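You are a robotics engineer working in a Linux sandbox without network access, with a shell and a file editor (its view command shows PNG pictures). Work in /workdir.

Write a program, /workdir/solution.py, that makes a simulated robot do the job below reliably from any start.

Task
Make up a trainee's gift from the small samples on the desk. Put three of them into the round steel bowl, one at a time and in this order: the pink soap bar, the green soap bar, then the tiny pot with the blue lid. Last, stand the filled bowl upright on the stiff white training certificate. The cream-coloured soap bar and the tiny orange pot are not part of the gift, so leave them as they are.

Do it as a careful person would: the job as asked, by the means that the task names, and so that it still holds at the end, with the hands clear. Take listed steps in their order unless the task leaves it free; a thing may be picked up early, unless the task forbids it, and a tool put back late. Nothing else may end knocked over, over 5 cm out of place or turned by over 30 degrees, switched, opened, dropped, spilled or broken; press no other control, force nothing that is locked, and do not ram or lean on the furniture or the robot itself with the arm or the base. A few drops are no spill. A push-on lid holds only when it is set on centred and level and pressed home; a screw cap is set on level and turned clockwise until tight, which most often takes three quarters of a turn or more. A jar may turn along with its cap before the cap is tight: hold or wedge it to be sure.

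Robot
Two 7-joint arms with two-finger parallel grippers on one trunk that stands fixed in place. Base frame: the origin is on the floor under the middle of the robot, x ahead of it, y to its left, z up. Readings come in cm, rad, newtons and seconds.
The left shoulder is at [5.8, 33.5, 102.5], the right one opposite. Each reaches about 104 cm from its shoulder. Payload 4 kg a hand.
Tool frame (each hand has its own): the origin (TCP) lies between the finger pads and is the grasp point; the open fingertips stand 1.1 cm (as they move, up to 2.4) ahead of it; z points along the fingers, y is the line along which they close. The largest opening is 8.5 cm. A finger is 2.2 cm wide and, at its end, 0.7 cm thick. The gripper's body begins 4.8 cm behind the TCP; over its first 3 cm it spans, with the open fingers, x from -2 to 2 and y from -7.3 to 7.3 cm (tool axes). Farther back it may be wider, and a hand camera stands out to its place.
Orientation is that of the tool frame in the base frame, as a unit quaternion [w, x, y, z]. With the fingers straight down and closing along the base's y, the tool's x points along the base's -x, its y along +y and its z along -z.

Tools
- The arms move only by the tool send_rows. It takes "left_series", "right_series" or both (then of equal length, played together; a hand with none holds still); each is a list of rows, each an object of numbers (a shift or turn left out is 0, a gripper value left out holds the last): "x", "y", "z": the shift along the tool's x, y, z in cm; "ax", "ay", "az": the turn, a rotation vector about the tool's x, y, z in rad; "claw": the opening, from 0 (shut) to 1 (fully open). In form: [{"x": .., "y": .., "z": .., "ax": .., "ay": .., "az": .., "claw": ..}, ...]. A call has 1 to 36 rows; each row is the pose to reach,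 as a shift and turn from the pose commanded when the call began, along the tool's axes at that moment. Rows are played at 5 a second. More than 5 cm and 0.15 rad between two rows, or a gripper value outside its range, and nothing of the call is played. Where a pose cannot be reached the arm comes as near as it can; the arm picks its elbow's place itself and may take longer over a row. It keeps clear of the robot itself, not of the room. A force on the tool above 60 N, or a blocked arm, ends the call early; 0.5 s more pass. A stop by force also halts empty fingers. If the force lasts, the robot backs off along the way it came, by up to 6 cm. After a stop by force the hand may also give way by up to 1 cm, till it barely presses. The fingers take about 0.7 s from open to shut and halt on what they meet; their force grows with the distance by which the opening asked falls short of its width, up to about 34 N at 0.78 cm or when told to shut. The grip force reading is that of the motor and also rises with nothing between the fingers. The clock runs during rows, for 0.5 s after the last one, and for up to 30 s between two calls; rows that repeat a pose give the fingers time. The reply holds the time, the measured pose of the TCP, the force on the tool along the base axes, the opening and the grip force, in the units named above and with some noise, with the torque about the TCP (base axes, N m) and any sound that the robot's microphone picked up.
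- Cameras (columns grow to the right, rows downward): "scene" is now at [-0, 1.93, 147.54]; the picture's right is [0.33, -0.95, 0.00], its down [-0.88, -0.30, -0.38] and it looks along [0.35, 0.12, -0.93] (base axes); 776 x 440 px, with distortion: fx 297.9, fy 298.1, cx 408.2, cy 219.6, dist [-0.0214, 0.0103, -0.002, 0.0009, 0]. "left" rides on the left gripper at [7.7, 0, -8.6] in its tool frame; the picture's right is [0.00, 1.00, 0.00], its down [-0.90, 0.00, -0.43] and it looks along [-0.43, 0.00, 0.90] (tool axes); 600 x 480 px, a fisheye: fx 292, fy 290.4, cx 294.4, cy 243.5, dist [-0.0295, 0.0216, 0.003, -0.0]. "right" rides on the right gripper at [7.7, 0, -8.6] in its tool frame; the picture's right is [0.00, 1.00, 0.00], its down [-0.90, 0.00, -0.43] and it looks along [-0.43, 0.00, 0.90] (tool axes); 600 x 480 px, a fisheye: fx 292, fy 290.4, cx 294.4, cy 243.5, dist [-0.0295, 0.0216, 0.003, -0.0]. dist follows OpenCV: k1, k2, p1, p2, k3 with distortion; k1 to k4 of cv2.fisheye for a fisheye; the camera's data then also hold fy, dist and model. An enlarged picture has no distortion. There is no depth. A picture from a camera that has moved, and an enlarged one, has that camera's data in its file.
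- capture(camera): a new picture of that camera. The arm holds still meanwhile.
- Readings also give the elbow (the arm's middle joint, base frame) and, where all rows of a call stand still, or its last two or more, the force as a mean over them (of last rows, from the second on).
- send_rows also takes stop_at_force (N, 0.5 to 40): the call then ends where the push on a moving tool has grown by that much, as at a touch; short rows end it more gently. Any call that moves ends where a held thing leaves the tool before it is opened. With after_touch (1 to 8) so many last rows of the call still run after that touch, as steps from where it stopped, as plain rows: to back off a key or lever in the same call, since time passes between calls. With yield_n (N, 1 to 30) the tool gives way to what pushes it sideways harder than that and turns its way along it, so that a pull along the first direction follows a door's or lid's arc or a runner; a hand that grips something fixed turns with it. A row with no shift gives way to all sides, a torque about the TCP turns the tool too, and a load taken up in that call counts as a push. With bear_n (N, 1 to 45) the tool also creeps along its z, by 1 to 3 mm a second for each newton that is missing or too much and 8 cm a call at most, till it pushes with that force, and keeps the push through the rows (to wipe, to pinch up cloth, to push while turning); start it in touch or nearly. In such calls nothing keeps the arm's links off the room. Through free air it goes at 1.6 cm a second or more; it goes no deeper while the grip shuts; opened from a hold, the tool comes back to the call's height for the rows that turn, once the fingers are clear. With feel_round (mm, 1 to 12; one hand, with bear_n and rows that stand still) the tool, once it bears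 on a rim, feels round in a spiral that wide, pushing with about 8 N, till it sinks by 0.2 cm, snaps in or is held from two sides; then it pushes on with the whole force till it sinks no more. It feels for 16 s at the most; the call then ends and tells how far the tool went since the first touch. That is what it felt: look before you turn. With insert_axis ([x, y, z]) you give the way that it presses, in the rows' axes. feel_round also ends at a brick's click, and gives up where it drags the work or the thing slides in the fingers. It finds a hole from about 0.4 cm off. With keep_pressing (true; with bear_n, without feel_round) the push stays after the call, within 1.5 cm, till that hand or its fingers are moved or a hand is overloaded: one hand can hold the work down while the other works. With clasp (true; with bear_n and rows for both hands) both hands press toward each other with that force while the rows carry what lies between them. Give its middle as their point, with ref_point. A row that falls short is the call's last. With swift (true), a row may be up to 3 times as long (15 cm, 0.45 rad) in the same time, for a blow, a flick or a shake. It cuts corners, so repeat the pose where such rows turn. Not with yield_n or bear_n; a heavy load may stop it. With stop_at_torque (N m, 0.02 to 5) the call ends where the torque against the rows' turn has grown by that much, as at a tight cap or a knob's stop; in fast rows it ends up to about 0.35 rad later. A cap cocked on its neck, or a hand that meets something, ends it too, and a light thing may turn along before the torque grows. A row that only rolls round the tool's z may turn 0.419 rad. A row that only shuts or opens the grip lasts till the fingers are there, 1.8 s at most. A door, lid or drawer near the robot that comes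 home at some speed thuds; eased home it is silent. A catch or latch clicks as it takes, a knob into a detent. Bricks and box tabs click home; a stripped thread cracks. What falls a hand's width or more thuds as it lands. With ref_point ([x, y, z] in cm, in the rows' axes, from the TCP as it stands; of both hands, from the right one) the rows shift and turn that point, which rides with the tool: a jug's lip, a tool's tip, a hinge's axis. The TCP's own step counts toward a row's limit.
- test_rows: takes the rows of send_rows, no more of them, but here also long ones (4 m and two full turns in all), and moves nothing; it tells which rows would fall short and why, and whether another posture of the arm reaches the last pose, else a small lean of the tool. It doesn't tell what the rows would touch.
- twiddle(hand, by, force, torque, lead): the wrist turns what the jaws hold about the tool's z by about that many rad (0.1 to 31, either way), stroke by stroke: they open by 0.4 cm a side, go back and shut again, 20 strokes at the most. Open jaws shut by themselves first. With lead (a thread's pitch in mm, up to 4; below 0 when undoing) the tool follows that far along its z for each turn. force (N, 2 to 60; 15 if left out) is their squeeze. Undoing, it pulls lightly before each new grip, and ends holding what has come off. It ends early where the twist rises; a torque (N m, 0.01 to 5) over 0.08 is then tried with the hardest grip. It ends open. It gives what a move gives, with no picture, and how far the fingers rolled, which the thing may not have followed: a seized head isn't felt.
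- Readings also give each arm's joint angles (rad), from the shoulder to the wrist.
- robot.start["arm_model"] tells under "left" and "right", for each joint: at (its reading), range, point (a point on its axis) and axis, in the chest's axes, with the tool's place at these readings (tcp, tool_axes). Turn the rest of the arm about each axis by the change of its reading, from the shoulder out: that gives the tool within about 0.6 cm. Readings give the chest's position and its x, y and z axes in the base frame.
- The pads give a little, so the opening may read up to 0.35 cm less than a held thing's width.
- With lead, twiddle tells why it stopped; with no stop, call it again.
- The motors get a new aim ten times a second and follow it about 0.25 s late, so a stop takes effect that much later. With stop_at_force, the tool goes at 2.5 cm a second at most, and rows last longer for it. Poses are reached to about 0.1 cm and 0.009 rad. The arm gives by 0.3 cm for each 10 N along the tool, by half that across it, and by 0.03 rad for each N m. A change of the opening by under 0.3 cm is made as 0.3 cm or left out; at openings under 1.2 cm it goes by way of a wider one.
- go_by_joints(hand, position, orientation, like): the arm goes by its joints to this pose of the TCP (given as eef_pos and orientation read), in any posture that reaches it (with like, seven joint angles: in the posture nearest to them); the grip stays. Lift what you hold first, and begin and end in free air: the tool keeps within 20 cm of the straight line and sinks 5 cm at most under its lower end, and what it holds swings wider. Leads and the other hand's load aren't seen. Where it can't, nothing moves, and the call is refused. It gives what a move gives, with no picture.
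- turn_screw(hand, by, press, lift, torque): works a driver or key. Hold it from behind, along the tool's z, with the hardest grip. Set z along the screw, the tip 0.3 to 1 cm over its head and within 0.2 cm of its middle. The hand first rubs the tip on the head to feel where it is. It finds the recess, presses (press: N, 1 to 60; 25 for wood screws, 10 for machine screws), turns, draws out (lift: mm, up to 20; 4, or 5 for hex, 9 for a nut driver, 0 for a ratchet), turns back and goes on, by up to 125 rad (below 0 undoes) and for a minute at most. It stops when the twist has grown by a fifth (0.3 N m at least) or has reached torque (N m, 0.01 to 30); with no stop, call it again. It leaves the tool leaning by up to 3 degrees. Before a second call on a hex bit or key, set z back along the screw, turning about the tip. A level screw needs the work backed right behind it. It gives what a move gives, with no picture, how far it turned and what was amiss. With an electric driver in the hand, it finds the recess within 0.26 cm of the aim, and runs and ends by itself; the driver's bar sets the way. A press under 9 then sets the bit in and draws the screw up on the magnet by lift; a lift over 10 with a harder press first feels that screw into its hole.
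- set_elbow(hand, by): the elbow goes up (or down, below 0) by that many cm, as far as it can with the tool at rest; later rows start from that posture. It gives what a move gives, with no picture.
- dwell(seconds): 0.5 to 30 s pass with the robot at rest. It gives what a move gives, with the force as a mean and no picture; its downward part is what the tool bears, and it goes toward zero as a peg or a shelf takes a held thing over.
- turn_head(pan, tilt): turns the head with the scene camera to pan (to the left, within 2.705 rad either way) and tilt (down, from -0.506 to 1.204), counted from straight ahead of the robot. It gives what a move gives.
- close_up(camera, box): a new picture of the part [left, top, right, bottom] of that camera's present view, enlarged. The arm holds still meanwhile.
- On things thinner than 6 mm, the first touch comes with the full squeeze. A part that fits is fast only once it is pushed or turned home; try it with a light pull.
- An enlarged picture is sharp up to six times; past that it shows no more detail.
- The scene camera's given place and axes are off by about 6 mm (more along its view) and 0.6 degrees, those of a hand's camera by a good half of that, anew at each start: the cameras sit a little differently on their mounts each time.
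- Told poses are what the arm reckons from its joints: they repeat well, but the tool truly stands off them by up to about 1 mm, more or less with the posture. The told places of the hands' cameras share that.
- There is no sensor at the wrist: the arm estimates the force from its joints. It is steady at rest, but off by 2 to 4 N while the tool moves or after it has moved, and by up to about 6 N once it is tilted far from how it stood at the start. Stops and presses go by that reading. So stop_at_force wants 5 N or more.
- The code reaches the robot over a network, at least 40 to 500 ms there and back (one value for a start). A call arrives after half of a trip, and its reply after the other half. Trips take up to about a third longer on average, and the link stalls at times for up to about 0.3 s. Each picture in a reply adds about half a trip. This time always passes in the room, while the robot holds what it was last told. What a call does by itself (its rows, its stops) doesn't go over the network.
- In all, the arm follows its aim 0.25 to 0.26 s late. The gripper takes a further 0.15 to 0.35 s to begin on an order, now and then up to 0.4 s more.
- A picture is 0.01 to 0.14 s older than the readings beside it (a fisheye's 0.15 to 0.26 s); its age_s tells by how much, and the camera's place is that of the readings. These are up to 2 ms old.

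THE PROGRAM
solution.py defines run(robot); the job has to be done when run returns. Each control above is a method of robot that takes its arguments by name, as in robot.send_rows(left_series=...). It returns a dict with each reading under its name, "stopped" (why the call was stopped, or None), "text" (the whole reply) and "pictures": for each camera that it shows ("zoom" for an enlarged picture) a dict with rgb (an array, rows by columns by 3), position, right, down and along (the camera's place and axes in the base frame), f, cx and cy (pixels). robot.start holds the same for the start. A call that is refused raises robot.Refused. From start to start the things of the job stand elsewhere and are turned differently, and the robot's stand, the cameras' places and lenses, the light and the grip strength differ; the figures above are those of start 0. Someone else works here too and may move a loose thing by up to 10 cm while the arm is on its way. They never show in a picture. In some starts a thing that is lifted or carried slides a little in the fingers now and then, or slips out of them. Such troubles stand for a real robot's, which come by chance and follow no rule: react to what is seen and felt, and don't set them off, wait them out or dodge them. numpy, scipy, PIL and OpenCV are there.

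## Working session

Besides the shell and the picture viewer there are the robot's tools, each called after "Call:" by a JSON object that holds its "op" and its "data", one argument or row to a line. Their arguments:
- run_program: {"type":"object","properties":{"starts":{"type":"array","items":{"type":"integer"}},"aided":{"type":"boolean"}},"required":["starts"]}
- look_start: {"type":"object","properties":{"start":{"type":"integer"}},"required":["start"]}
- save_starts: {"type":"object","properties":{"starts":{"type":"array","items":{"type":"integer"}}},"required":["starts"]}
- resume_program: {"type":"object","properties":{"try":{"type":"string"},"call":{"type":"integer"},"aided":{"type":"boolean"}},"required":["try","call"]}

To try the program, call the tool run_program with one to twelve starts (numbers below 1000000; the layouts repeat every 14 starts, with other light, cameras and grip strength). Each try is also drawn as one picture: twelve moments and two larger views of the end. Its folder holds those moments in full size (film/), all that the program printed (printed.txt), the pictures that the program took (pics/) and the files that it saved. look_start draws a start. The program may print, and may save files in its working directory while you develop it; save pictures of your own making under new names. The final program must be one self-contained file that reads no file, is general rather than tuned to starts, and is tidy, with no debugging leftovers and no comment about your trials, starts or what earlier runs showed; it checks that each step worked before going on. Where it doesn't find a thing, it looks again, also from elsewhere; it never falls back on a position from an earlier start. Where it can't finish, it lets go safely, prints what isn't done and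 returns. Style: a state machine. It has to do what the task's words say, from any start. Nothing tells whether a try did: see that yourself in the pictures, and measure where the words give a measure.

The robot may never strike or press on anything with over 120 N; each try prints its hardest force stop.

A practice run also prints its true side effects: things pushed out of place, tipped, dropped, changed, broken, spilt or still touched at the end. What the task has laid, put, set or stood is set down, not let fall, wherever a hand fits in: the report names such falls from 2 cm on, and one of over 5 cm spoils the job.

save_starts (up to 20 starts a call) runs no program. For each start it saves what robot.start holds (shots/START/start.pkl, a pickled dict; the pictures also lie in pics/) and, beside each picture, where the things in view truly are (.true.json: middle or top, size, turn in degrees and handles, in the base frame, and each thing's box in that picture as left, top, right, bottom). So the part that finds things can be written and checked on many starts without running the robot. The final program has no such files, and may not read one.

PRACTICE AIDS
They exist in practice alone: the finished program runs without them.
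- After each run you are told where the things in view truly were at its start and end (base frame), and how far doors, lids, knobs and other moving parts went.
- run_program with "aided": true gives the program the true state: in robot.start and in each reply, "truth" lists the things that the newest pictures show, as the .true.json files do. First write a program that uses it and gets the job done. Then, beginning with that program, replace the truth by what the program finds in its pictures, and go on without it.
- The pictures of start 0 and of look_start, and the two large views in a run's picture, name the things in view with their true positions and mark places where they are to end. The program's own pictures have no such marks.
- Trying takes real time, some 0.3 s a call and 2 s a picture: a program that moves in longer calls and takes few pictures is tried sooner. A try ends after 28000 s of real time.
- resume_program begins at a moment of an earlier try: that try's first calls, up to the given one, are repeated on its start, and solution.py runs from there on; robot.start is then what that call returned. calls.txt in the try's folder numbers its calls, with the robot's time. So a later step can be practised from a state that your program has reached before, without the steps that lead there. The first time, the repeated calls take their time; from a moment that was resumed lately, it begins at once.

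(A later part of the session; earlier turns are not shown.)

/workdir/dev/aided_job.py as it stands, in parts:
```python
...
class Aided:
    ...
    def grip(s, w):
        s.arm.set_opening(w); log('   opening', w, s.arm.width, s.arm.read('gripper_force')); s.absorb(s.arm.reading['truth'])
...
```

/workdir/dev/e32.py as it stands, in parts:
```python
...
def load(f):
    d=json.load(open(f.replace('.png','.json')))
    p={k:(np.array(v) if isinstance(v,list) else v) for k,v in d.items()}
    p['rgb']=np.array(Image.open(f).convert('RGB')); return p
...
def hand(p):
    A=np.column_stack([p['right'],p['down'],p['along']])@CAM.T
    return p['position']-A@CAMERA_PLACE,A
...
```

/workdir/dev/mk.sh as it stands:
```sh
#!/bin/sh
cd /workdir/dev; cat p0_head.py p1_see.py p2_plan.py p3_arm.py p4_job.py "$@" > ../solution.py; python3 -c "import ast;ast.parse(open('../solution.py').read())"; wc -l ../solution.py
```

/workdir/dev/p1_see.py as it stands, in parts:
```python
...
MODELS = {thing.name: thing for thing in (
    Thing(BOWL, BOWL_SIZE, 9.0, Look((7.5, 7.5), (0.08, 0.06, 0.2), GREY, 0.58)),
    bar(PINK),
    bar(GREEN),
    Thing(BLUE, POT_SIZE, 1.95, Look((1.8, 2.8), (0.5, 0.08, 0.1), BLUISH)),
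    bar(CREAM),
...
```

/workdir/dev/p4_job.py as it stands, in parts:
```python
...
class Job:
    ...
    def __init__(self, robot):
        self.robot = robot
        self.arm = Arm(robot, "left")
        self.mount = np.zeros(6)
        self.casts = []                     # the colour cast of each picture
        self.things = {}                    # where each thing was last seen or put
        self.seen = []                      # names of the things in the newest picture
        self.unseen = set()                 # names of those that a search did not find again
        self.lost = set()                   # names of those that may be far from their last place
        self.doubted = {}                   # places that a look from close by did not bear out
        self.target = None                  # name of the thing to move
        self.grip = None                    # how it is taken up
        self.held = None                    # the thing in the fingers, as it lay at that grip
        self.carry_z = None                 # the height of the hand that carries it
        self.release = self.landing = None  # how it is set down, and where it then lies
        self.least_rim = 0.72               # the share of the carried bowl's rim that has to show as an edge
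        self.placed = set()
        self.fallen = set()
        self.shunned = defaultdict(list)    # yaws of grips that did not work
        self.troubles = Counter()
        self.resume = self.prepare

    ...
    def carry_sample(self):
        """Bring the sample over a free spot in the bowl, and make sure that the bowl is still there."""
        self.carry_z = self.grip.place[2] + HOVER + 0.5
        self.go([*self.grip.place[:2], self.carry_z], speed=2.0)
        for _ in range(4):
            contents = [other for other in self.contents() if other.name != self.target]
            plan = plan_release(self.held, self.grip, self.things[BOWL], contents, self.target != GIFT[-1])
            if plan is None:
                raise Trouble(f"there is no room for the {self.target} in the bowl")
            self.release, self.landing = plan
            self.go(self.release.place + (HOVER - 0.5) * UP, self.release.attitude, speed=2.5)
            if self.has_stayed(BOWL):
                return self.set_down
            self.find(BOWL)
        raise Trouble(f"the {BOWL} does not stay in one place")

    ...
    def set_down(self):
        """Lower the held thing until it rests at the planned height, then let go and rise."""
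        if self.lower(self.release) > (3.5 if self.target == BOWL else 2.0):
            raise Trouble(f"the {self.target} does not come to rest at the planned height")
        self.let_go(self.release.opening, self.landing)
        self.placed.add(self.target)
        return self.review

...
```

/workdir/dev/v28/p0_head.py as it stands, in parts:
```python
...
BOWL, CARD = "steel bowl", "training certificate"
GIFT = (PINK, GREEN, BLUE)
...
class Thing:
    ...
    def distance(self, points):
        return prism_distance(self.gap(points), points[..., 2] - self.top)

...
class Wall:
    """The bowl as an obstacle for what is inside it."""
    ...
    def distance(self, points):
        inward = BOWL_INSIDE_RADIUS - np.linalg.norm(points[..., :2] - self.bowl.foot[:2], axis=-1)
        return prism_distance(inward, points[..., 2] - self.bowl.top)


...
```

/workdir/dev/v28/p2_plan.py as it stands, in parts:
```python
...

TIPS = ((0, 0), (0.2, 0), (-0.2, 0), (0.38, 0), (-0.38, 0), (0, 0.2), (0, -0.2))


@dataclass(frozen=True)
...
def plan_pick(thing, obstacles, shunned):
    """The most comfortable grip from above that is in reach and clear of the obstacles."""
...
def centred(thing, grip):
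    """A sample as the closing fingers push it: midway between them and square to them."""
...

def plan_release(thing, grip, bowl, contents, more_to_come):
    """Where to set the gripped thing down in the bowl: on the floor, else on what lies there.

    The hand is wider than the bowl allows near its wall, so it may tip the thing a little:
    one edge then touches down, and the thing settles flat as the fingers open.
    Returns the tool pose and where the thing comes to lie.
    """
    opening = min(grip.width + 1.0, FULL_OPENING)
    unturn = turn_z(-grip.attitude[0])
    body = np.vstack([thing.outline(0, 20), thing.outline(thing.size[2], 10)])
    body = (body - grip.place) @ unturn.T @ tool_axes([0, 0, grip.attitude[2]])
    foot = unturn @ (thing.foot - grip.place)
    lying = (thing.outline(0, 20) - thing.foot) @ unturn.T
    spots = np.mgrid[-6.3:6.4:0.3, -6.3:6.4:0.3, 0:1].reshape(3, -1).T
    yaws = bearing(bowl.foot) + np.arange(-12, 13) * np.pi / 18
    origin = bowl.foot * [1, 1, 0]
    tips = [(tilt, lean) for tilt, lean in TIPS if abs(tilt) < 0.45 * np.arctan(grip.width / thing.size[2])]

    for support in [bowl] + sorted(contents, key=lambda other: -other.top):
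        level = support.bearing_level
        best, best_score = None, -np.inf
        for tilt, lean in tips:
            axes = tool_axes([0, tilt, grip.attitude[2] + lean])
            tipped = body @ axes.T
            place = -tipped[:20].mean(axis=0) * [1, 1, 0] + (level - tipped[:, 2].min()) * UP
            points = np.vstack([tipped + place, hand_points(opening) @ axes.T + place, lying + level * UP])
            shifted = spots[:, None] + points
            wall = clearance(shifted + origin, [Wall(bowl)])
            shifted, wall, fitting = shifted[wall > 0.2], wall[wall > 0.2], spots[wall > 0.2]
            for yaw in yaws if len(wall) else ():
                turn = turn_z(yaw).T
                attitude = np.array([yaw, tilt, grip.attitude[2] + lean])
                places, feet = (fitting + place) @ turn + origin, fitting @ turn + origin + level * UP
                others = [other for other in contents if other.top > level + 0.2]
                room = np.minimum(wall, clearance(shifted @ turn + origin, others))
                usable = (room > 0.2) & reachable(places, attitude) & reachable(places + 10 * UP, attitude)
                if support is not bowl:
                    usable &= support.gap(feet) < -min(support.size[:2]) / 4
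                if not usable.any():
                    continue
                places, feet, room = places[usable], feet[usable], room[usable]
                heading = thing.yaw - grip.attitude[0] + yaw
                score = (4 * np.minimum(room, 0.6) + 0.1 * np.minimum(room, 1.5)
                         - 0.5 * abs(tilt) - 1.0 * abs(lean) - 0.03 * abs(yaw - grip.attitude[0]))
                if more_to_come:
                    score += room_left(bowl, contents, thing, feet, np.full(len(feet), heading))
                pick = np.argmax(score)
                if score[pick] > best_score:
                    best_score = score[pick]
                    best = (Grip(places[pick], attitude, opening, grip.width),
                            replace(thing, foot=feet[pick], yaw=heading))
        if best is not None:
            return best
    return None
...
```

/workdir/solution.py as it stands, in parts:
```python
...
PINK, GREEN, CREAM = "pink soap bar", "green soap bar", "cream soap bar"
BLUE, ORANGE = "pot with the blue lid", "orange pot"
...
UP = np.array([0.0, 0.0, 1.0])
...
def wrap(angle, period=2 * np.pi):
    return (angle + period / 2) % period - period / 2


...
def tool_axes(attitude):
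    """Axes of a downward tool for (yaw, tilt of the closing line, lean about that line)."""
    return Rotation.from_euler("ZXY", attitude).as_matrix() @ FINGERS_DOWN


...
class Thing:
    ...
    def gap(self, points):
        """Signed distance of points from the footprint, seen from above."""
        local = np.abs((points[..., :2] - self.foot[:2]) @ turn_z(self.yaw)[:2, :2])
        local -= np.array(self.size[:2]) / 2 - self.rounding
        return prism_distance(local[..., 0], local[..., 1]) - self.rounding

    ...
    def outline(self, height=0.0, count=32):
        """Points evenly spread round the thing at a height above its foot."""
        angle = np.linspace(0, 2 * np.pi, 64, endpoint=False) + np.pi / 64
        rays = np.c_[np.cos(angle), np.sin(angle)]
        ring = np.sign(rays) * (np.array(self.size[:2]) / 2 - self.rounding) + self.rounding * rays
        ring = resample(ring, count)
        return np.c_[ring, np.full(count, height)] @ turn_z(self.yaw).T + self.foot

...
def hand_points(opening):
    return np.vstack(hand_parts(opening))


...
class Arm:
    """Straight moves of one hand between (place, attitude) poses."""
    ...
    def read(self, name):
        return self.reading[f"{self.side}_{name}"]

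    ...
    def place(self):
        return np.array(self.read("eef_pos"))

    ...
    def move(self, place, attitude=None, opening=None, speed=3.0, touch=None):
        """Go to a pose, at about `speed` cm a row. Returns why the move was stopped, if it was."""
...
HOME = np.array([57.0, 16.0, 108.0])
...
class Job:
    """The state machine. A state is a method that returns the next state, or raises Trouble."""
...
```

View /workdir/tmp_a.png

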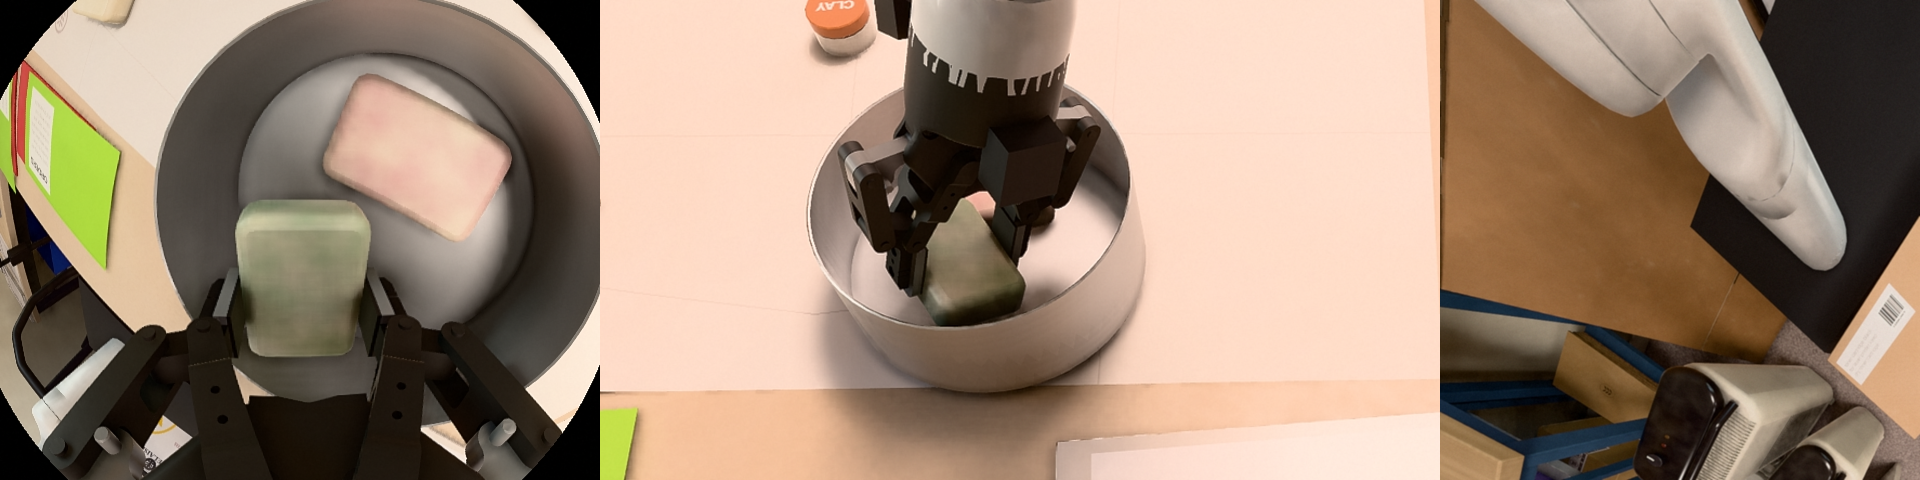

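```bash
cd /workdir; cat dev/solution_v28.py - > solution.py <<'E'


def run(robot):
    arm = Arm(robot, "left")
    print(robot.start["stopped"])
    z0 = arm.place.copy(); att = arm.attitude.copy(); print('att', att.round(2))
    def rest(tag):
        r = robot.dwell(seconds=0.6); print(tag, r['left_eef_pos'], 'F', r['left_contact_force'], 'T', r['left_ft_torque'])
    for k in range(3):
        s = arm.move(z0 - 4 * UP, att, speed=0.4, touch=6); print('touch6', arm.place, arm.read('contact_force'), s)
        rest('  rest')
        if arm.place[2] < z0[2] - 2.5: break
    arm.move(z0 + 0.5 * UP, att); rest('up')
    for dz in (0, 0.3, 0.6, 0.9, 1.2, 1.6, 2.0):
        s = arm.move(z0 - dz * UP, att, speed=0.2); print(s, arm.read('contact_force')); rest('  dz %.1f' % dz)
        if abs(arm.read('contact_force')[2]) > 15: break
    robot.close_up(camera='scene', box=[250, 130, 400, 240])
E
```

```text
(no output)
```

Call:
{"op": "resume_program", "data": {
  "try": "038_start880864",
  "call": 41
}}

```text
start 880864: the program ran to its end; ended at 131 s after 23 calls; force stops 0; side effects: soap bar is still touched; picture: runs/040_start880864/film.png
truly, at the start (base frame, cm): unstamped soap bar middle [54.6, -6.2, 76.2], turned -91.0 degrees; steel wash bowl middle [51.3, 16.0, 78.8], turned 92.0 degrees; unstamped soap bar middle [68.0, 4.0, 76.2], turned 90.0 degrees; sample pot middle [68.0, 14.0, 76.4], turned 90.0 degrees; certificate holder middle [30.2, 0.4, 75.2], turned 88.0 degrees; toner box lid middle [29.2, -29.8, 87.2], turned to 4.6 degrees (shut 0.0, open 130.0); wrapping paper offcut middle [60.0, -21.2, 75.0], its own corners [[74.1, -31.1, 75.0], [75.8, -14.1, 75.0], [45.9, -11.3, 75.0], [44.3, -28.2, 75.0]], 100%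 lying open; toner box middle [28.8, -29.8, 80.6], turned 92.0 degrees; new toner cartridge middle [28.8, -29.8, 79.4], turned 92.0 degrees; large white wrapping sheet middle [62.2, 25.5, 75.0], its own corners [[76.6, -13.0, 75.0], [83.6, 60.6, 75.0], [47.8, 64.1, 75.1], [40.7, -9.6, 75.0]], 100% lying open
truly, at the end (base frame, cm): unstamped soap bar middle [56.0, 16.5, 77.1], turned -83.0 degrees; steel wash bowl middle [51.8, 16.0, 78.8], turned 92.0 degrees; unstamped soap bar middle [48.4, 17.2, 78.3], turned -152.0 degrees; sample pot middle [68.0, 14.0, 76.4], turned 90.0 degrees; certificate holder middle [30.2, 0.4, 75.2], turned 88.0 degrees; large white wrapping sheet middle [62.2, 25.5, 75.0], its own corners [[76.6, -13.0, 75.0], [83.6, 60.6, 75.0], [47.8, 64.1, 75.1], [40.7, -9.6, 75.0]], 100% lying open; sample pot middle [71.0, 26.0, 76.4], turned 90.0 degrees; unstamped soap bar middle [57.0, 44.0, 76.2], turned 90.0 degrees; toner box lid middle [29.2, -29.8, 87.2], turned to 4.6 degrees (shut 0.0, open 130.0); green folder middle [36.2, 49.5, 75.5], its own corners [[43.9, 36.2, 75.3], [44.8, 62.2, 75.5], [28.4, 62.8, 75.5], [27.5, 36.8, 75.4]], 100% lying open; toner box middle [28.8, -29.8, 80.6], turned 92.0 degrees; wrapping paper offcut middle [60.0, -21.2, 75.0], its own corners [[74.1, -31.1, 75.0], [75.8, -14.1, 75.0], [45.9, -11.3, 75.0], [44.3, -28.2, 75.0]], 100% lying open; red board folder middle [36.6, 54.5, 75.2], turned 87.0 degrees
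truly, parts that move: toner box lid turns from 0 (shut) to 130 (open) degrees: 4.6 at the start, 4.6 to 4.6 on the way, 4.6 at the end
stopped in row 3 (left hand): the force on the tool changed by as much as was asked; the commanded pose now lies on the row's line, as far along as the tool got
att [ 0.51  0.38 -0.  ]
touch6 [48.5  16.56 81.56] [-0.6, -1.0, 0.6] stopped in row 3 (left hand): the force on the tool changed by as much as was asked; the commanded pose now lies on the row's line, as far along as the tool got
  rest [48.49, 16.58, 81.65] F [-0.1, -0.9, 0.0] T [0.11, -0.07, -0.01]
touch6 [48.49 16.61 79.51] [-0.5, -1.7, 0.3] stopped in row 7 (left hand): the force on the tool changed by as much as was asked; the commanded pose now lies on the row's line, as far along as the tool got
  rest [48.49, 16.61, 79.51] F [-0.3, -1.7, 0.4] T [0.24, -0.04, -0.08]
touch6 [48.49 16.6  79.49] [0.6, -1.2, 1.5] stopped in row 3 (left hand): the force on the tool changed by as much as was asked; the commanded pose now lies on the row's line, as far along as the tool got
  rest [48.5, 16.62, 79.5] F [0.3, -1.3, 1.1] T [0.1, 0.12, 0.05]
up [48.5, 16.59, 82.15] F [-0.1, -0.2, -1.8] T [0.15, 0.01, 0.0]
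None [0.0, 0.3, -0.7]
  dz 0.0 [48.53, 16.55, 81.66] F [0.1, 0.1, -0.5] T [0.08, 0.06, 0.06]
None [-0.5, -0.2, -1.4]
  dz 0.3 [48.51, 16.61, 81.41] F [-0.4, -0.1, -1.4] T [0.06, 0.01, -0.01]
None [-0.4, 0.0, -1.2]
  dz 0.6 [48.52, 16.59, 81.06] F [-0.5, -0.1, -1.2] T [0.12, -0.04, 0.04]
None [0.2, -0.4, -2.2]
  dz 0.9 [48.5, 16.56, 80.81] F [0.3, -0.3, -2.2] T [0.15, 0.13, 0.11]
None [-0.4, -1.0, -0.9]
  dz 1.2 [48.54, 16.6, 80.47] F [-0.5, -1.0, -1.0] T [0.12, -0.02, 0.02]
None [0.2, -0.4, -1.5]
  dz 1.6 [48.52, 16.56, 80.09] F [0.1, -0.6, -1.3] T [0.12, 0.15, 0.05]
None [1.1, 0.3, -0.2]
  dz 2.0 [48.51, 16.57, 79.72] F [1.3, 0.4, -0.2] T [-0.06, 0.26, 0.18]
```

```bash
cd /workdir; cp dev/solution_v28.py solution.py; cat > dev/e51.py <<'E'
import sys,glob; sys.path.insert(0,'/workdir/dev')
from e32 import *
import solution as S
run=sys.argv[1]; fs=sorted(glob.glob(f'/workdir/runs/{run}/pics/*_left.png'))[1:]
class Done(Exception): pass
class FakeArm:
    def __init__(s,*a): s.place=HOME.copy(); s.attitude=np.zeros(3); s.width=8.5
    @property
    def axes(s): return tool_axes(s.attitude)
    def move(s,place,attitude=None,opening=None,speed=3,touch=None):
        s.place=np.array(place,float)
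        if attitude is not None: s.attitude=np.array(attitude,float)
        if opening is not None: s.width=opening
        if touch==6:
            s.place=s.place+[0,0,1.0]
            if job.target==GREEN and job.release is not None and np.allclose(s.place,job.release.place): s.place=s.place+[0,0,2.4]
            return 'touch'
    def take_posture(s,p,j): s.place=np.array(p); s.attitude=np.zeros(3)
    def set_opening(s,o): s.width=o if o else job.grip.width
class R:
    Refused=ValueError; start=None
    def capture(s,camera):
        if not fs: raise Done
        f=fs.pop(0); p=load(f); pl,A=hand(p)
        if np.linalg.norm(pl-job.arm.place)>0.6: print('diverged',f[-12:],pl,job.arm.place); raise Done
        return {'pictures':{'left':p}}
S.Arm=FakeArm
def d(t): return '%s(%.2f %.2f %.1f %.0f)'%(t.name[:5],*t.foot,np.degrees(wrap(t.yaw,np.pi)))
old=S.plan_release
def pr(thing,grip,bowl,contents,*a):
    r=old(thing,grip,bowl,contents,*a)
    print('held',d(thing),'bowl',d(bowl),'contents',*map(d,contents),'-> landing',d(r[1]),'tool',r[0].place,r[0].attitude,
          'gaps',[round(float(o.gap(r[1].outline(0,200)).min()),2) for o in contents]); return r
S.plan_release=pr
job=Job(R())
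try: job.run()
except Done: pass
print(job.mount)
E
OMP_NUM_THREADS=1 python3 dev/e51.py 038_start880864
```

```text
held pink (54.71 -6.01 75.0 90) bowl steel(51.55 16.05 75.0 0) contents -> landing pink (55.40 16.67 75.8 -81) tool [54.42 16.52 79.3 ] [-1.41  0.38  0.  ] gaps []
held green(68.12 4.21 75.0 -90) bowl steel(51.52 16.03 75.0 0) contents pink (55.59 16.41 75.8 -81) -> landing green(47.97 17.48 75.8 29) tool [48.45 16.62 79.3 ] [0.51 0.38 0.  ] gaps [0.5]
set_down: the green soap bar does not come to rest at the planned height
held green(68.26 4.15 75.0 -90) bowl steel(51.73 15.96 75.0 0) contents pink (55.77 16.27 75.8 -82) -> landing green(48.18 17.41 75.8 29) tool [48.66 16.54 79.3 ] [0.51 0.38 0.  ] gaps [0.47]
set_down: the green soap bar does not come to rest at the planned height
held green(68.41 4.14 75.0 -90) bowl steel(51.83 15.91 75.0 0) contents pink (55.86 16.23 75.8 -82) -> landing green(48.28 17.36 75.8 29) tool [48.76 16.49 79.3 ] [0.51 0.38 0.  ] gaps [0.47]
set_down: the green soap bar does not come to rest at the planned height
held green(68.63 4.11 75.0 -90) bowl steel(51.94 15.83 75.0 0) contents pink (55.97 16.18 75.8 -82) -> landing green(48.38 17.29 75.8 29) tool [48.87 16.42 79.3 ] [0.51 0.38 0.  ] gaps [0.49]
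set_down: the green soap bar does not come to rest at the planned heightTraceback (most recent call last):
  File "/workdir/dev/e51.py", line 36, in <module>
    try: job.run()
         ~~~~~~~^^
  File "/workdir/solution.py", line 842, in run
    state = state()
  File "/workdir/solution.py", line 882, in review
    if self.target in GIFT and self.target not in self.seen and not self.search(self.target):
                                                                    ~~~~~~~~~~~^^^^^^^^^^^^^
  File "/workdir/solution.py", line 1097, in search
    return any(name in self.seen for _ in self.looks_for(name))
  File "/workdir/solution.py", line 1097, in <genexpr>
    return any(name in self.seen for _ in self.looks_for(name))
                                          ~~~~~~~~~~~~~~^^^^^^
  File "/workdir/solution.py", line 1091, in looks_for
    yield self.look_with_head([name])
          ~~~~~~~~~~~~~~~~~~~^^^^^^^^
  File "/workdir/solution.py", line 1046, in look_with_head
    self.robot.turn_head(**HEAD_AIM)
    ^^^^^^^^^^^^^^^^^^^^
AttributeError: 'R' object has no attribute 'turn_head'
```

```bash
cd /workdir/dev; mkdir -p v29; cp p0_head.py p1_see.py p2_plan.py p3_arm.py p4_job.py v29/; python3 - <<'E'
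def sub(f,a,b):
    s=open(f).read(); assert s.count(a)==1,(f,a,s.count(a)); open(f,'w').write(s.replace(a,b))
sub('p2_plan.py','def plan_release(thing, grip, bowl, contents, more_to_come):','def plan_release(thing, grip, bowl, contents, leeway, more_to_come):')
sub('p2_plan.py','''    """Where to set the gripped thing down in the bowl: on the floor, else on what lies there.
''','''    """Where to set the gripped thing down in the bowl, with some leeway: on the floor, else on what lies there.
''')
sub('p2_plan.py','''    body = np.vstack([thing.outline(0, 20), thing.outline(thing.size[2], 10)])
''','''    sole = thing.outline()
    body = np.vstack([sole, thing.outline(thing.size[2])])
''')
sub('p2_plan.py','lying = (thing.outline(0, 20) - thing.foot) @ unturn.T','lying = (sole - thing.foot) @ unturn.T')
sub('p2_plan.py','place = -tipped[:20].mean(axis=0)','place = -tipped[:len(sole)].mean(axis=0)')
sub('p2_plan.py','4 * np.minimum(room, 0.6)','4 * np.minimum(room, leeway)')
sub('p4_job.py','''        self.least_rim = 0.72 ''','''        self.leeway = 0.6                   # the room to leave round a sample in the bowl
        self.least_rim = 0.72 ''')
sub('p4_job.py','''            plan = plan_release(self.held, self.grip, self.things[BOWL], contents, self.target != GIFT[-1])
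''','''            plan = plan_release(self.held, self.grip, self.things[BOWL], contents, self.leeway,
                                more_to_come=self.target != GIFT[-1])
''')
sub('p4_job.py','''(3.5 if self.target == BOWL else 2.0):
''','''(3.5 if self.target == BOWL else 2.0):
            self.leeway += 0.4
''')
E
./mk.sh; cat > e52.py <<'E'
import sys,time,importlib; sys.path[:0]=['/workdir','/workdir/dev']
import numpy as np
from multiprocessing import Pool
L=[((60,-6,90),(55,25),(68,4),(68,14)),((61.7,1.9,19),(60,25),(73,4),(73,14)),((56.6,6.3,129),(52.4,28.1),(68,9),(68,19)),((61.9,-1.7,177),(60,30),(73,9),(73,19)),
((52.9,-7.4,-179),(50.8,25),(73,4),(73,14)),((69.2,-1.8,145),(60,30),(73,9),(73,19)),((63,-5.8,-150),(55,25),(68,4),(68,14)),((64.8,-6.7,83),(55,25),(68,4),(68,14)),
((62,1.5,-20),(60,30),(73,9),(73,19)),((62.2,-.7,-149),(60,25),(73,4),(73,14)),((61.6,-5.6,19),(55,25),(68,4),(68,14)),((63.1,7.1,-81),(60,30),(73,9),(73,19)),
((54.6,-6.2,-91),(51.3,16),(68,4),(68,14)),((62,-.9,9),(56.3,23.4),(73,4),(73,14))]
def one(a):
    mod,lee,i,seed=a; S=importlib.import_module(mod); rng=np.random.default_rng(seed*100+i)
    p,b,g,q=L[i]; T=lambda n,xy,yaw=0:S.replace(S.MODELS[n],foot=np.array([*(np.array(xy[:2])+rng.normal(0,.2,2)),75.]),yaw=np.radians(yaw+rng.normal(0,1.5)))
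    th={S.PINK:T(S.PINK,p,p[2]),S.GREEN:T(S.GREEN,g,90),S.BLUE:T(S.BLUE,q)}; bowl=T(S.BOWL,b); cont=[]; out=[]
    for n in S.GIFT:
        t=th.pop(n); grip=S.plan_pick(t,[bowl,*th.values()],[]); t=S.centred(t,grip); t0=time.process_time()
        rel,land=S.plan_release(t,grip,bowl,cont,*([] if lee is None else [lee]),n!=S.BLUE); dt=time.process_time()-t0
        body=np.vstack([t.outline(h,200) for h in np.linspace(0,t.size[2],7)])
        body=(body-grip.place)@S.tool_axes(grip.attitude)@S.tool_axes(rel.attitude).T+rel.place
        out.append((min([o.distance(body).min() for o in [S.Wall(bowl),*cont] if getattr(o,'top',99)>land.foot[2]+.2]),land.foot[2]>76.5,dt)); cont.append(land)
    return out
if __name__=='__main__':
  with Pool(2) as P:
    for mod,lee in (('solution_v28',None),('solution',0.6),('solution',0.8),('solution',1.0),('solution',1.4)):
        r=np.array(P.map(one,[(mod,lee,i,s) for i in range(14) for s in range(2)]))
        print(mod,lee,'true room min',r[...,0].min(0).round(2),'median',np.median(r[...,0],0).round(2),'stacked',r[...,1].sum(0),'cpu max %.1f'%r[...,2].max(),flush=True)
E
OMP_NUM_THREADS=1 OPENBLAS_NUM_THREADS=1 python3 e52.py
```

```text
1195 ../solution.py
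solution_v28 None true room min [ 0.85  0.4  -0.11] median [1.33 0.52 1.4 ] stacked [0. 0. 1.] cpu max 1.2
solution 0.6 true room min [ 1.02  0.4  -0.11] median [1.33 0.52 1.4 ] stacked [0. 0. 2.] cpu max 1.5
solution 0.8 true room min [ 1.27  0.4  -0.11] median [1.33 0.73 0.73] stacked [0. 0. 0.] cpu max 1.0
solution 1.0 true room min [1.27 0.4  0.56] median [1.59 0.68 0.62] stacked [0. 0. 0.] cpu max 1.6
solution 1.4 true room min [1.85 0.2  0.51] median [1.85 0.5  0.72] stacked [0. 0. 0.] cpu max 1.6
```

```bash
cd /workdir/dev; cat > e53.py <<'E'
import sys; sys.path.insert(0,'/workdir')
from solution import *
T=lambda n,x,y,z,yaw:replace(MODELS[n],foot=np.array([x,y,z]),yaw=np.radians(yaw))
g=T(GREEN,0,0,-1.2,0); body=np.vstack([g.outline(h,200) for h in np.linspace(0,2.4,13)])
Rm=Rotation.from_euler('ZX',[np.radians(28),0.38]).as_matrix()
pink=T(PINK,55.4,16.4,75.85,-81); bowl=T(BOWL,51.5,15.9,75,0)
for dz in (0,.3,.6,1,1.5,2,2.3):
    pts=body@Rm.T+[48.3,17.3,80.4-dz]
    h=np.array([48.5,16.58,81.68-dz])+hand_points(5.2)@tool_axes([.51,.38,0]).T
    print(dz,'bar-pink %.2f bar-wall %.2f hand-pink %.2f hand-wall %.2f'%(pink.distance(pts).min(),Wall(bowl).distance(pts).min(),pink.distance(h).min(),Wall(bowl).distance(h).min()))
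E
python3 e53.py; cd ..; python3 dev/e51.py 038_start880864 2>&1 | head -n 2; tail -n 1 runs/040_start880864/calls.txt
```

```text
0 bar-pink 0.31 bar-wall 0.55 hand-pink 2.38 hand-wall 1.53
0.3 bar-pink 0.22 bar-wall 0.55 hand-pink 2.28 hand-wall 1.45
0.6 bar-pink 0.17 bar-wall 0.55 hand-pink 2.11 hand-wall 1.39
1 bar-pink 0.12 bar-wall 0.55 hand-pink 1.94 hand-wall 1.37
1.5 bar-pink 0.06 bar-wall 0.55 hand-pink 1.73 hand-wall 1.37
2 bar-pink 0.00 bar-wall 0.55 hand-pink 1.44 hand-wall 1.23
2.3 bar-pink -0.04 bar-wall 0.55 hand-pink 1.32 hand-wall 1.21
Traceback (most recent call last):
  File "/workdir/dev/e51.py", line 36, in <module>
64 130.3 s close_up
```

```bash
cd /workdir/dev; cat > e54.py <<'E'
import sys; sys.path.insert(0,'/workdir')
from solution import *
np.set_printoptions(precision=2,suppress=True)
T=lambda n,x,y,z,yaw:replace(MODELS[n],foot=np.array([x,y,z]),yaw=np.radians(yaw))
pink=T(PINK,55.59,16.41,75.85,-81); bowl=T(BOWL,51.52,16.03,75,0); t=T(GREEN,68.12,4.21,75,-90); pot=T(BLUE,68,14,75,0)
grip=plan_pick(t,[bowl,pot],[])
for lee in (.6,.8,1,1.2,1.4,1.8,2.2):
    rel,land=plan_release(t,grip,bowl,[pink],lee,True)
    body=np.vstack([t.outline(h,200) for h in np.linspace(0,2.4,7)])
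    body=(body-grip.place)@tool_axes(grip.attitude)@tool_axes(rel.attitude).T+rel.place
    h=rel.place+hand_points(rel.opening)@tool_axes(rel.attitude).T
    g2=plan_pick(pot,[bowl],[]); r2,l2=plan_release(pot,g2,bowl,[pink,land],lee,False)
    print(lee,land.foot,rel.attitude,'bar-pink %.2f bar-wall %.2f hand-pink %.2f hand-wall %.2f'%(pink.distance(body).min(),Wall(bowl).distance(body).min(),pink.distance(h).min(),Wall(bowl).distance(h).min()),'pot',l2.foot)
E
OMP_NUM_THREADS=1 python3 e54.py
```

```text
0.6 [48.32 17.04 75.85] [0.16 0.2  0.  ] bar-pink 0.68 bar-wall 0.79 hand-pink 3.38 hand-wall 0.73 pot [50.55 11.02 75.85]
0.8 [48.32 17.04 75.85] [0.16 0.2  0.  ] bar-pink 0.68 bar-wall 0.79 hand-pink 3.38 hand-wall 0.73 pot [50.44 10.43 75.85]
1 [48.32 17.04 75.85] [0.16 0.2  0.  ] bar-pink 0.68 bar-wall 0.79 hand-pink 3.38 hand-wall 0.73 pot [50.44 10.43 75.85]
1.2 [48.32 17.04 75.85] [0.16 0.2  0.  ] bar-pink 0.68 bar-wall 0.79 hand-pink 3.38 hand-wall 0.73 pot [50.44 10.43 75.85]
1.4 [48.32 17.04 75.85] [0.16 0.2  0.  ] bar-pink 0.68 bar-wall 0.79 hand-pink 3.38 hand-wall 0.73 pot [50.44 10.43 75.85]
1.8 [48.32 17.04 75.85] [0.16 0.2  0.  ] bar-pink 0.68 bar-wall 0.79 hand-pink 3.38 hand-wall 0.73 pot [50.44 10.43 75.85]
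2.2 [48.32 17.04 75.85] [0.16 0.2  0.  ] bar-pink 0.68 bar-wall 0.79 hand-pink 3.38 hand-wall 0.73 pot [50.44 10.43 75.85]
```

```bash
cd /workdir/dev; python3 - <<'E'
def sub(f,a,b):
    s=open(f).read(); assert s.count(a)==1,(f,a,s.count(a)); open(f,'w').write(s.replace(a,b))
sub('p2_plan.py','contents, leeway, more_to_come):','contents, shunned, more_to_come):')
sub('p2_plan.py','in the bowl, with some leeway: on the floor','in the bowl: on the floor')
sub('p2_plan.py','np.minimum(room, leeway)','np.minimum(room, LEEWAY)')
sub('p2_plan.py','''                if more_to_come:
''','''                score -= 2 * sum(abs(wrap(yaw - other)) < 0.3 for other in shunned)
                if more_to_come:
''')
sub('p2_plan.py','''(0, 0.2), (0, -0.2))
''','''(0, 0.2), (0, -0.2))
LEEWAY = 0.8
''')
sub('p4_job.py','''        self.leeway = 0.6                   # the room to leave round a sample in the bowl
''','')
sub('p4_job.py','''        self.troubles = Counter()
''','''        self.blocked = defaultdict(list)    # yaws at which a thing could not be set down
        self.troubles = Counter()
''')
sub('p4_job.py','contents, self.leeway,','contents, self.blocked[self.target],')
sub('p4_job.py','''            self.leeway += 0.4
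''','''            self.blocked[self.target].append(self.release.attitude[0])
''')
sub('e52.py',"S=importlib.import_module(mod);","S=importlib.import_module(mod); S.LEEWAY=lee;")
sub('e52.py',"[] if lee is None else [lee]","[] if lee is None else [[]]")
sub('e52.py',"('solution',0.6),('solution',0.8),('solution',1.0),('solution',1.4)","('solution',0.6),('solution',0.7),('solution',0.8),('solution',0.9),('solution',1.0)")
sub('e52.py',"for s in range(2)","for s in range(6)")
sub('e52.py',"'median',","'p10',np.percentile(r[...,0],10,axis=0).round(2),'median',")
E
./mk.sh; OMP_NUM_THREADS=1 OPENBLAS_NUM_THREADS=1 python3 e52.py
sed -i 's/for lee in (.6,.8,1,1.2,1.4,1.8,2.2):/B=[]\nfor lee in range(6):/; s/\[pink\],lee,True)/[pink],B,True); B.append(rel.attitude[0])/; s/land\],lee,False/land],[],False/' e54.py; OMP_NUM_THREADS=1 python3 e54.py
```

```text
1197 ../solution.py
solution_v28 None true room min [ 0.85  0.29 -0.11] p10 [0.85 0.49 0.37] median [1.33 0.52 1.4 ] stacked [0. 0. 1.] cpu max 1.1
solution 0.6 true room min [ 1.02  0.4  -0.11] p10 [1.02 0.52 0.68] median [1.33 0.52 1.4 ] stacked [0. 0. 6.] cpu max 1.9
solution 0.7 true room min [ 1.02  0.4  -0.11] p10 [1.02 0.53 0.68] median [1.33 0.66 1.04] stacked [0. 0. 6.] cpu max 1.3
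solution 0.8 true room min [ 1.27  0.4  -0.11] p10 [1.27 0.5  0.25] median [1.33 0.73 0.72] stacked [0. 0. 0.] cpu max 1.5
solution 0.9 true room min [1.27 0.4  0.56] p10 [1.27 0.5  0.56] median [1.59 0.68 0.62] stacked [0. 0. 0.] cpu max 1.6
Still running in the background as job /tmp/bash_jobs.1000/a0fd66306aac (pid 3286).
```

```bash
cat /tmp/bash_jobs.1000/a0fd66306aac/stdout | tail -n 7; cat /tmp/bash_jobs.1000/a0fd66306aac/stderr
```

```text
solution 1.0 true room min [1.27 0.4  0.56] p10 [1.27 0.5  0.56] median [1.59 0.68 0.62] stacked [0. 0. 0.] cpu max 1.6
0 [48.32 17.04 75.85] [0.16 0.2  0.  ] bar-pink 0.68 bar-wall 0.79 hand-pink 3.38 hand-wall 0.73 pot [50.44 10.43 75.85]
1 [48.23 14.83 75.85] [-0.19 -0.2   0.  ] bar-pink 0.51 bar-wall 0.64 hand-pink 2.39 hand-wall 0.54 pot [49.48 21.17 75.85]
2 [47.91 15.74 75.85] [0.51 0.2  0.  ] bar-pink 0.69 bar-wall 0.52 hand-pink 2.49 hand-wall 0.55 pot [50.23 10.65 75.85]
3 [48.01 15.11 75.85] [-2.46 -0.2   0.  ] bar-pink 0.54 bar-wall 0.52 hand-pink 1.80 hand-wall 0.55 pot [50.57 21.95 75.85]
4 [47.92 14.69 75.85] [-0.54 -0.38  0.  ] bar-pink 0.49 bar-wall 0.50 hand-pink 0.48 hand-wall 0.85 pot [49.48 21.17 75.85]
5 [48.28 14.12 75.85] [-2.11 -0.2   0.  ] bar-pink 0.50 bar-wall 0.38 hand-pink 0.43 hand-wall 0.45 pot [49.48 21.17 75.85]
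```

```bash
cd /workdir/dev; cat > e55.py <<'E'
import e52,solution as S,numpy as np
from multiprocessing import Pool
np.set_printoptions(precision=2,suppress=True)
old=S.plan_release; LAST=[]
def pr(t,grip,bowl,cont,*a):
    r=old(t,grip,bowl,cont,*a); LAST.append((grip.attitude,r[0].attitude)); return r
S.plan_release=pr
def one(a):
    LAST.clear(); o=e52.one(a); return a[2],[round(float(x[0]),2) for x in o],LAST[1][1],LAST[2]
with Pool(2) as P:
    for r in P.map(one,[('solution',0.8,i,s) for i in range(14) for s in range(2)]): print(*r)
E
OMP_NUM_THREADS=1 OPENBLAS_NUM_THREADS=1 python3 e55.py
```

```text
0 [1.33, 0.53, -0.11] [ 0.52 -0.2   0.  ] (array([ 0. ,  0. , -0.3]), array([-1.05,  0.  , -0.5 ]))
0 [1.33, 0.7, 0.86] [-0.16  0.    0.2 ] (array([-0.26,  0.  , -0.3 ]), array([-1.91, -0.2 , -0.3 ]))
1 [1.33, 0.8, 0.72] [-1.03  0.   -0.3 ] (array([-0.26,  0.  , -0.3 ]), array([-2.25,  0.2 , -0.3 ]))
1 [1.33, 0.77, 0.74] [-1.03  0.   -0.45] (array([-0.26,  0.  , -0.3 ]), array([-2.25,  0.2 , -0.3 ]))
2 [1.33, 0.7, 0.86] [0.59 0.   0.2 ] (array([ 0. ,  0. , -0.3]), array([-1.16, -0.2 , -0.3 ]))
2 [1.33, 0.7, 0.86] [0.77 0.   0.2 ] (array([ 0. ,  0. , -0.3]), array([-0.98, -0.2 , -0.3 ]))
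3 [1.33, 0.8, 0.72] [-1.98  0.   -0.3 ] (array([-0.26,  0.  , -0.3 ]), array([-0.76, -0.2 , -0.3 ]))
3 [1.33, 0.8, 0.72] [-1.99  0.   -0.3 ] (array([-0.26,  0.  , -0.3 ]), array([-0.77, -0.2 , -0.3 ]))
4 [1.33, 0.77, 0.13] [-1.41  0.   -0.45] (array([-0.26,  0.  , -0.3 ]), array([ 0.16,  0.  , -0.5 ]))
4 [1.33, 0.77, 0.13] [-1.4   0.   -0.45] (array([-0.26,  0.  , -0.3 ]), array([ 0.17,  0.  , -0.5 ]))
5 [1.27, 0.79, 0.68] [-2.16  0.   -0.3 ] (array([-0.26,  0.  , -0.3 ]), array([-0.76, -0.2 , -0.3 ]))
5 [1.27, 0.79, 0.68] [-2.15  0.   -0.3 ] (array([-0.26,  0.  , -0.3 ]), array([-0.76, -0.2 , -0.3 ]))
6 [1.33, 0.53, 1.4] [-1.04  0.2   0.  ] (array([-0.26,  0.  , -0.3 ]), array([-2.26,  0.  , -0.3 ]))
6 [1.33, 0.53, 1.4] [-1.05  0.2   0.  ] (array([-0.26,  0.  , -0.3 ]), array([-2.27,  0.  , -0.3 ]))
7 [1.27, 0.5, 1.4] [-0.17 -0.2   0.  ] (array([-0.26,  0.  , -0.3 ]), array([ 1.05,  0.  , -0.3 ]))
7 [1.27, 0.5, 1.4] [-0.16 -0.2   0.  ] (array([-0.26,  0.  , -0.3 ]), array([ 1.06,  0.  , -0.3 ]))
8 [1.33, 0.8, 0.72] [-1.98  0.   -0.3 ] (array([-0.26,  0.  , -0.3 ]), array([-0.76, -0.2 , -0.3 ]))
8 [1.33, 0.8, 0.86] [-1.99  0.   -0.15] (array([-0.26,  0.  , -0.3 ]), array([-0.59, -0.2 , -0.3 ]))
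9 [1.33, 0.77, 0.74] [-1.04  0.   -0.45] (array([-0.26,  0.  , -0.3 ]), array([-2.26,  0.2 , -0.3 ]))
9 [1.33, 0.8, 0.72] [-1.03  0.   -0.3 ] (array([-0.26,  0.  , -0.3 ]), array([-2.25,  0.2 , -0.3 ]))
10 [1.33, 0.53, 1.4] [-1.05  0.2   0.  ] (array([-0.26,  0.  , -0.3 ]), array([-2.27,  0.  , -0.3 ]))
10 [1.33, 0.53, 1.4] [-1.05  0.2   0.  ] (array([-0.26,  0.  , -0.3 ]), array([-2.27,  0.  , -0.3 ]))
11 [1.33, 0.4, 0.68] [-2.15 -0.2  -0.3 ] (array([ 0. ,  0. , -0.3]), array([-1.11, -0.2 , -0.3 ]))
11 [1.33, 0.7, 0.77] [0.46 0.   0.05] (array([ 0. ,  0. , -0.3]), array([-1.28,  0.  , -0.3 ]))
12 [1.33, 0.7, 0.53] [0.16 0.   0.2 ] (array([-0.26,  0.  , -0.3 ]), array([-1.59,  0.  , -0.5 ]))
12 [1.33, 0.52, 1.4] [-0.54  0.2   0.  ] (array([-0.26,  0.  , -0.3 ]), array([-2.46,  0.  , -0.3 ]))
13 [1.33, 0.8, 0.72] [-1.07  0.   -0.3 ] (array([-0.26,  0.  , -0.3 ]), array([-2.29,  0.2 , -0.3 ]))
13 [1.33, 0.8, 0.72] [ 1.72  0.   -0.3 ] (array([-0.26,  0.  , -0.3 ]), array([ 0.49,  0.2 , -0.3 ]))
```

```bash
cd /workdir/dev; python3 - <<'E'
def sub(f,a,b):
    s=open(f).read(); assert s.count(a)==1,(f,a,s.count(a)); open(f,'w').write(s.replace(a,b))
sub('p2_plan.py','''            points = np.vstack([tipped + place, hand_points(opening) @ axes.T + place, lying + level * UP])
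''','''            shadow = np.vstack([tipped + place, lying]) * [1, 1, 0] + level * UP
            points = np.vstack([shadow, hand_points(opening) @ axes.T + place])
''')
sub('e52.py',"('solution_v28',None),('solution',0.6),('solution',0.7),('solution',0.8),('solution',0.9),('solution',1.0)","('solution',0.7),('solution',0.8),('solution',0.9)")
sub('e52.py',"for s in range(6)","for s in range(5)")
E
./mk.sh; OMP_NUM_THREADS=1 OPENBLAS_NUM_THREADS=1 python3 e52.py
```

```text
1198 ../solution.py
solution 0.7 true room min [1.02 0.4  0.42] p10 [1.02 0.53 0.76] median [1.33 0.66 1.04] stacked [0. 0. 8.] cpu max 1.9
solution 0.8 true room min [1.27 0.4  0.26] p10 [1.27 0.5  0.5 ] median [1.33 0.73 0.74] stacked [0. 0. 2.] cpu max 1.8
solution 0.9 true room min [1.27 0.4  0.56] p10 [1.27 0.5  0.56] median [1.59 0.68 0.62] stacked [0. 0. 0.] cpu max 1.3
```

```bash
cd /workdir/dev; sed -i 's/^LEEWAY = 0.8$/LEEWAY = 0.9  # the room that is worth having round a sample in the bowl/' p2_plan.py; ./mk.sh; cp ../solution.py solution_v30.py; diff solution_v28.py ../solution.py; awk 'length>120{print FNR": "length}' ../solution.py; python3 - <<'E'
import random; random.seed(11)
print([14*random.randrange(15000,70000)+k for k in [12,13]+list(range(14))*2])
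E
```

```text
1198 ../solution.py
572a573
> LEEWAY = 0.9  # the room that is worth having round a sample in the bowl
646c647
< def plan_release(thing, grip, bowl, contents, more_to_come):
---
> def plan_release(thing, grip, bowl, contents, shunned, more_to_come):
655c656,657
<     body = np.vstack([thing.outline(0, 20), thing.outline(thing.size[2], 10)])
---
>     sole = thing.outline()
>     body = np.vstack([sole, thing.outline(thing.size[2])])
658c660
<     lying = (thing.outline(0, 20) - thing.foot) @ unturn.T
---
>     lying = (sole - thing.foot) @ unturn.T
670,671c672,674
<             place = -tipped[:20].mean(axis=0) * [1, 1, 0] + (level - tipped[:, 2].min()) * UP
<             points = np.vstack([tipped + place, hand_points(opening) @ axes.T + place, lying + level * UP])
---
>             place = -tipped[:len(sole)].mean(axis=0) * [1, 1, 0] + (level - tipped[:, 2].min()) * UP
>             shadow = np.vstack([tipped + place, lying]) * [1, 1, 0] + level * UP
>             points = np.vstack([shadow, hand_points(opening) @ axes.T + place])
688c691
<                 score = (4 * np.minimum(room, 0.6) + 0.1 * np.minimum(room, 1.5)
---
>                 score = (4 * np.minimum(room, LEEWAY) + 0.1 * np.minimum(room, 1.5)
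689a693
>                 score -= 2 * sum(abs(wrap(yaw - other)) < 0.3 for other in shunned)
834a839
>         self.blocked = defaultdict(list)    # yaws at which a thing could not be set down
936c941,942
<             plan = plan_release(self.held, self.grip, self.things[BOWL], contents, self.target != GIFT[-1])
---
>             plan = plan_release(self.held, self.grip, self.things[BOWL], contents, self.blocked[self.target],
>                                 more_to_come=self.target != GIFT[-1])
970a977
>             self.blocked[self.target].append(self.release.attitude[0])
[625070, 723603, 926758, 637225, 624556, 675937, 748920, 384235, 379420, 947583, 679680, 646515, 787916, 773315, 937564, 380827, 296352, 619739, 488364, 340091, 293192, 704247, 952846, 846237, 792114, 248425, 756318, 573479, 625630, 809983]
```

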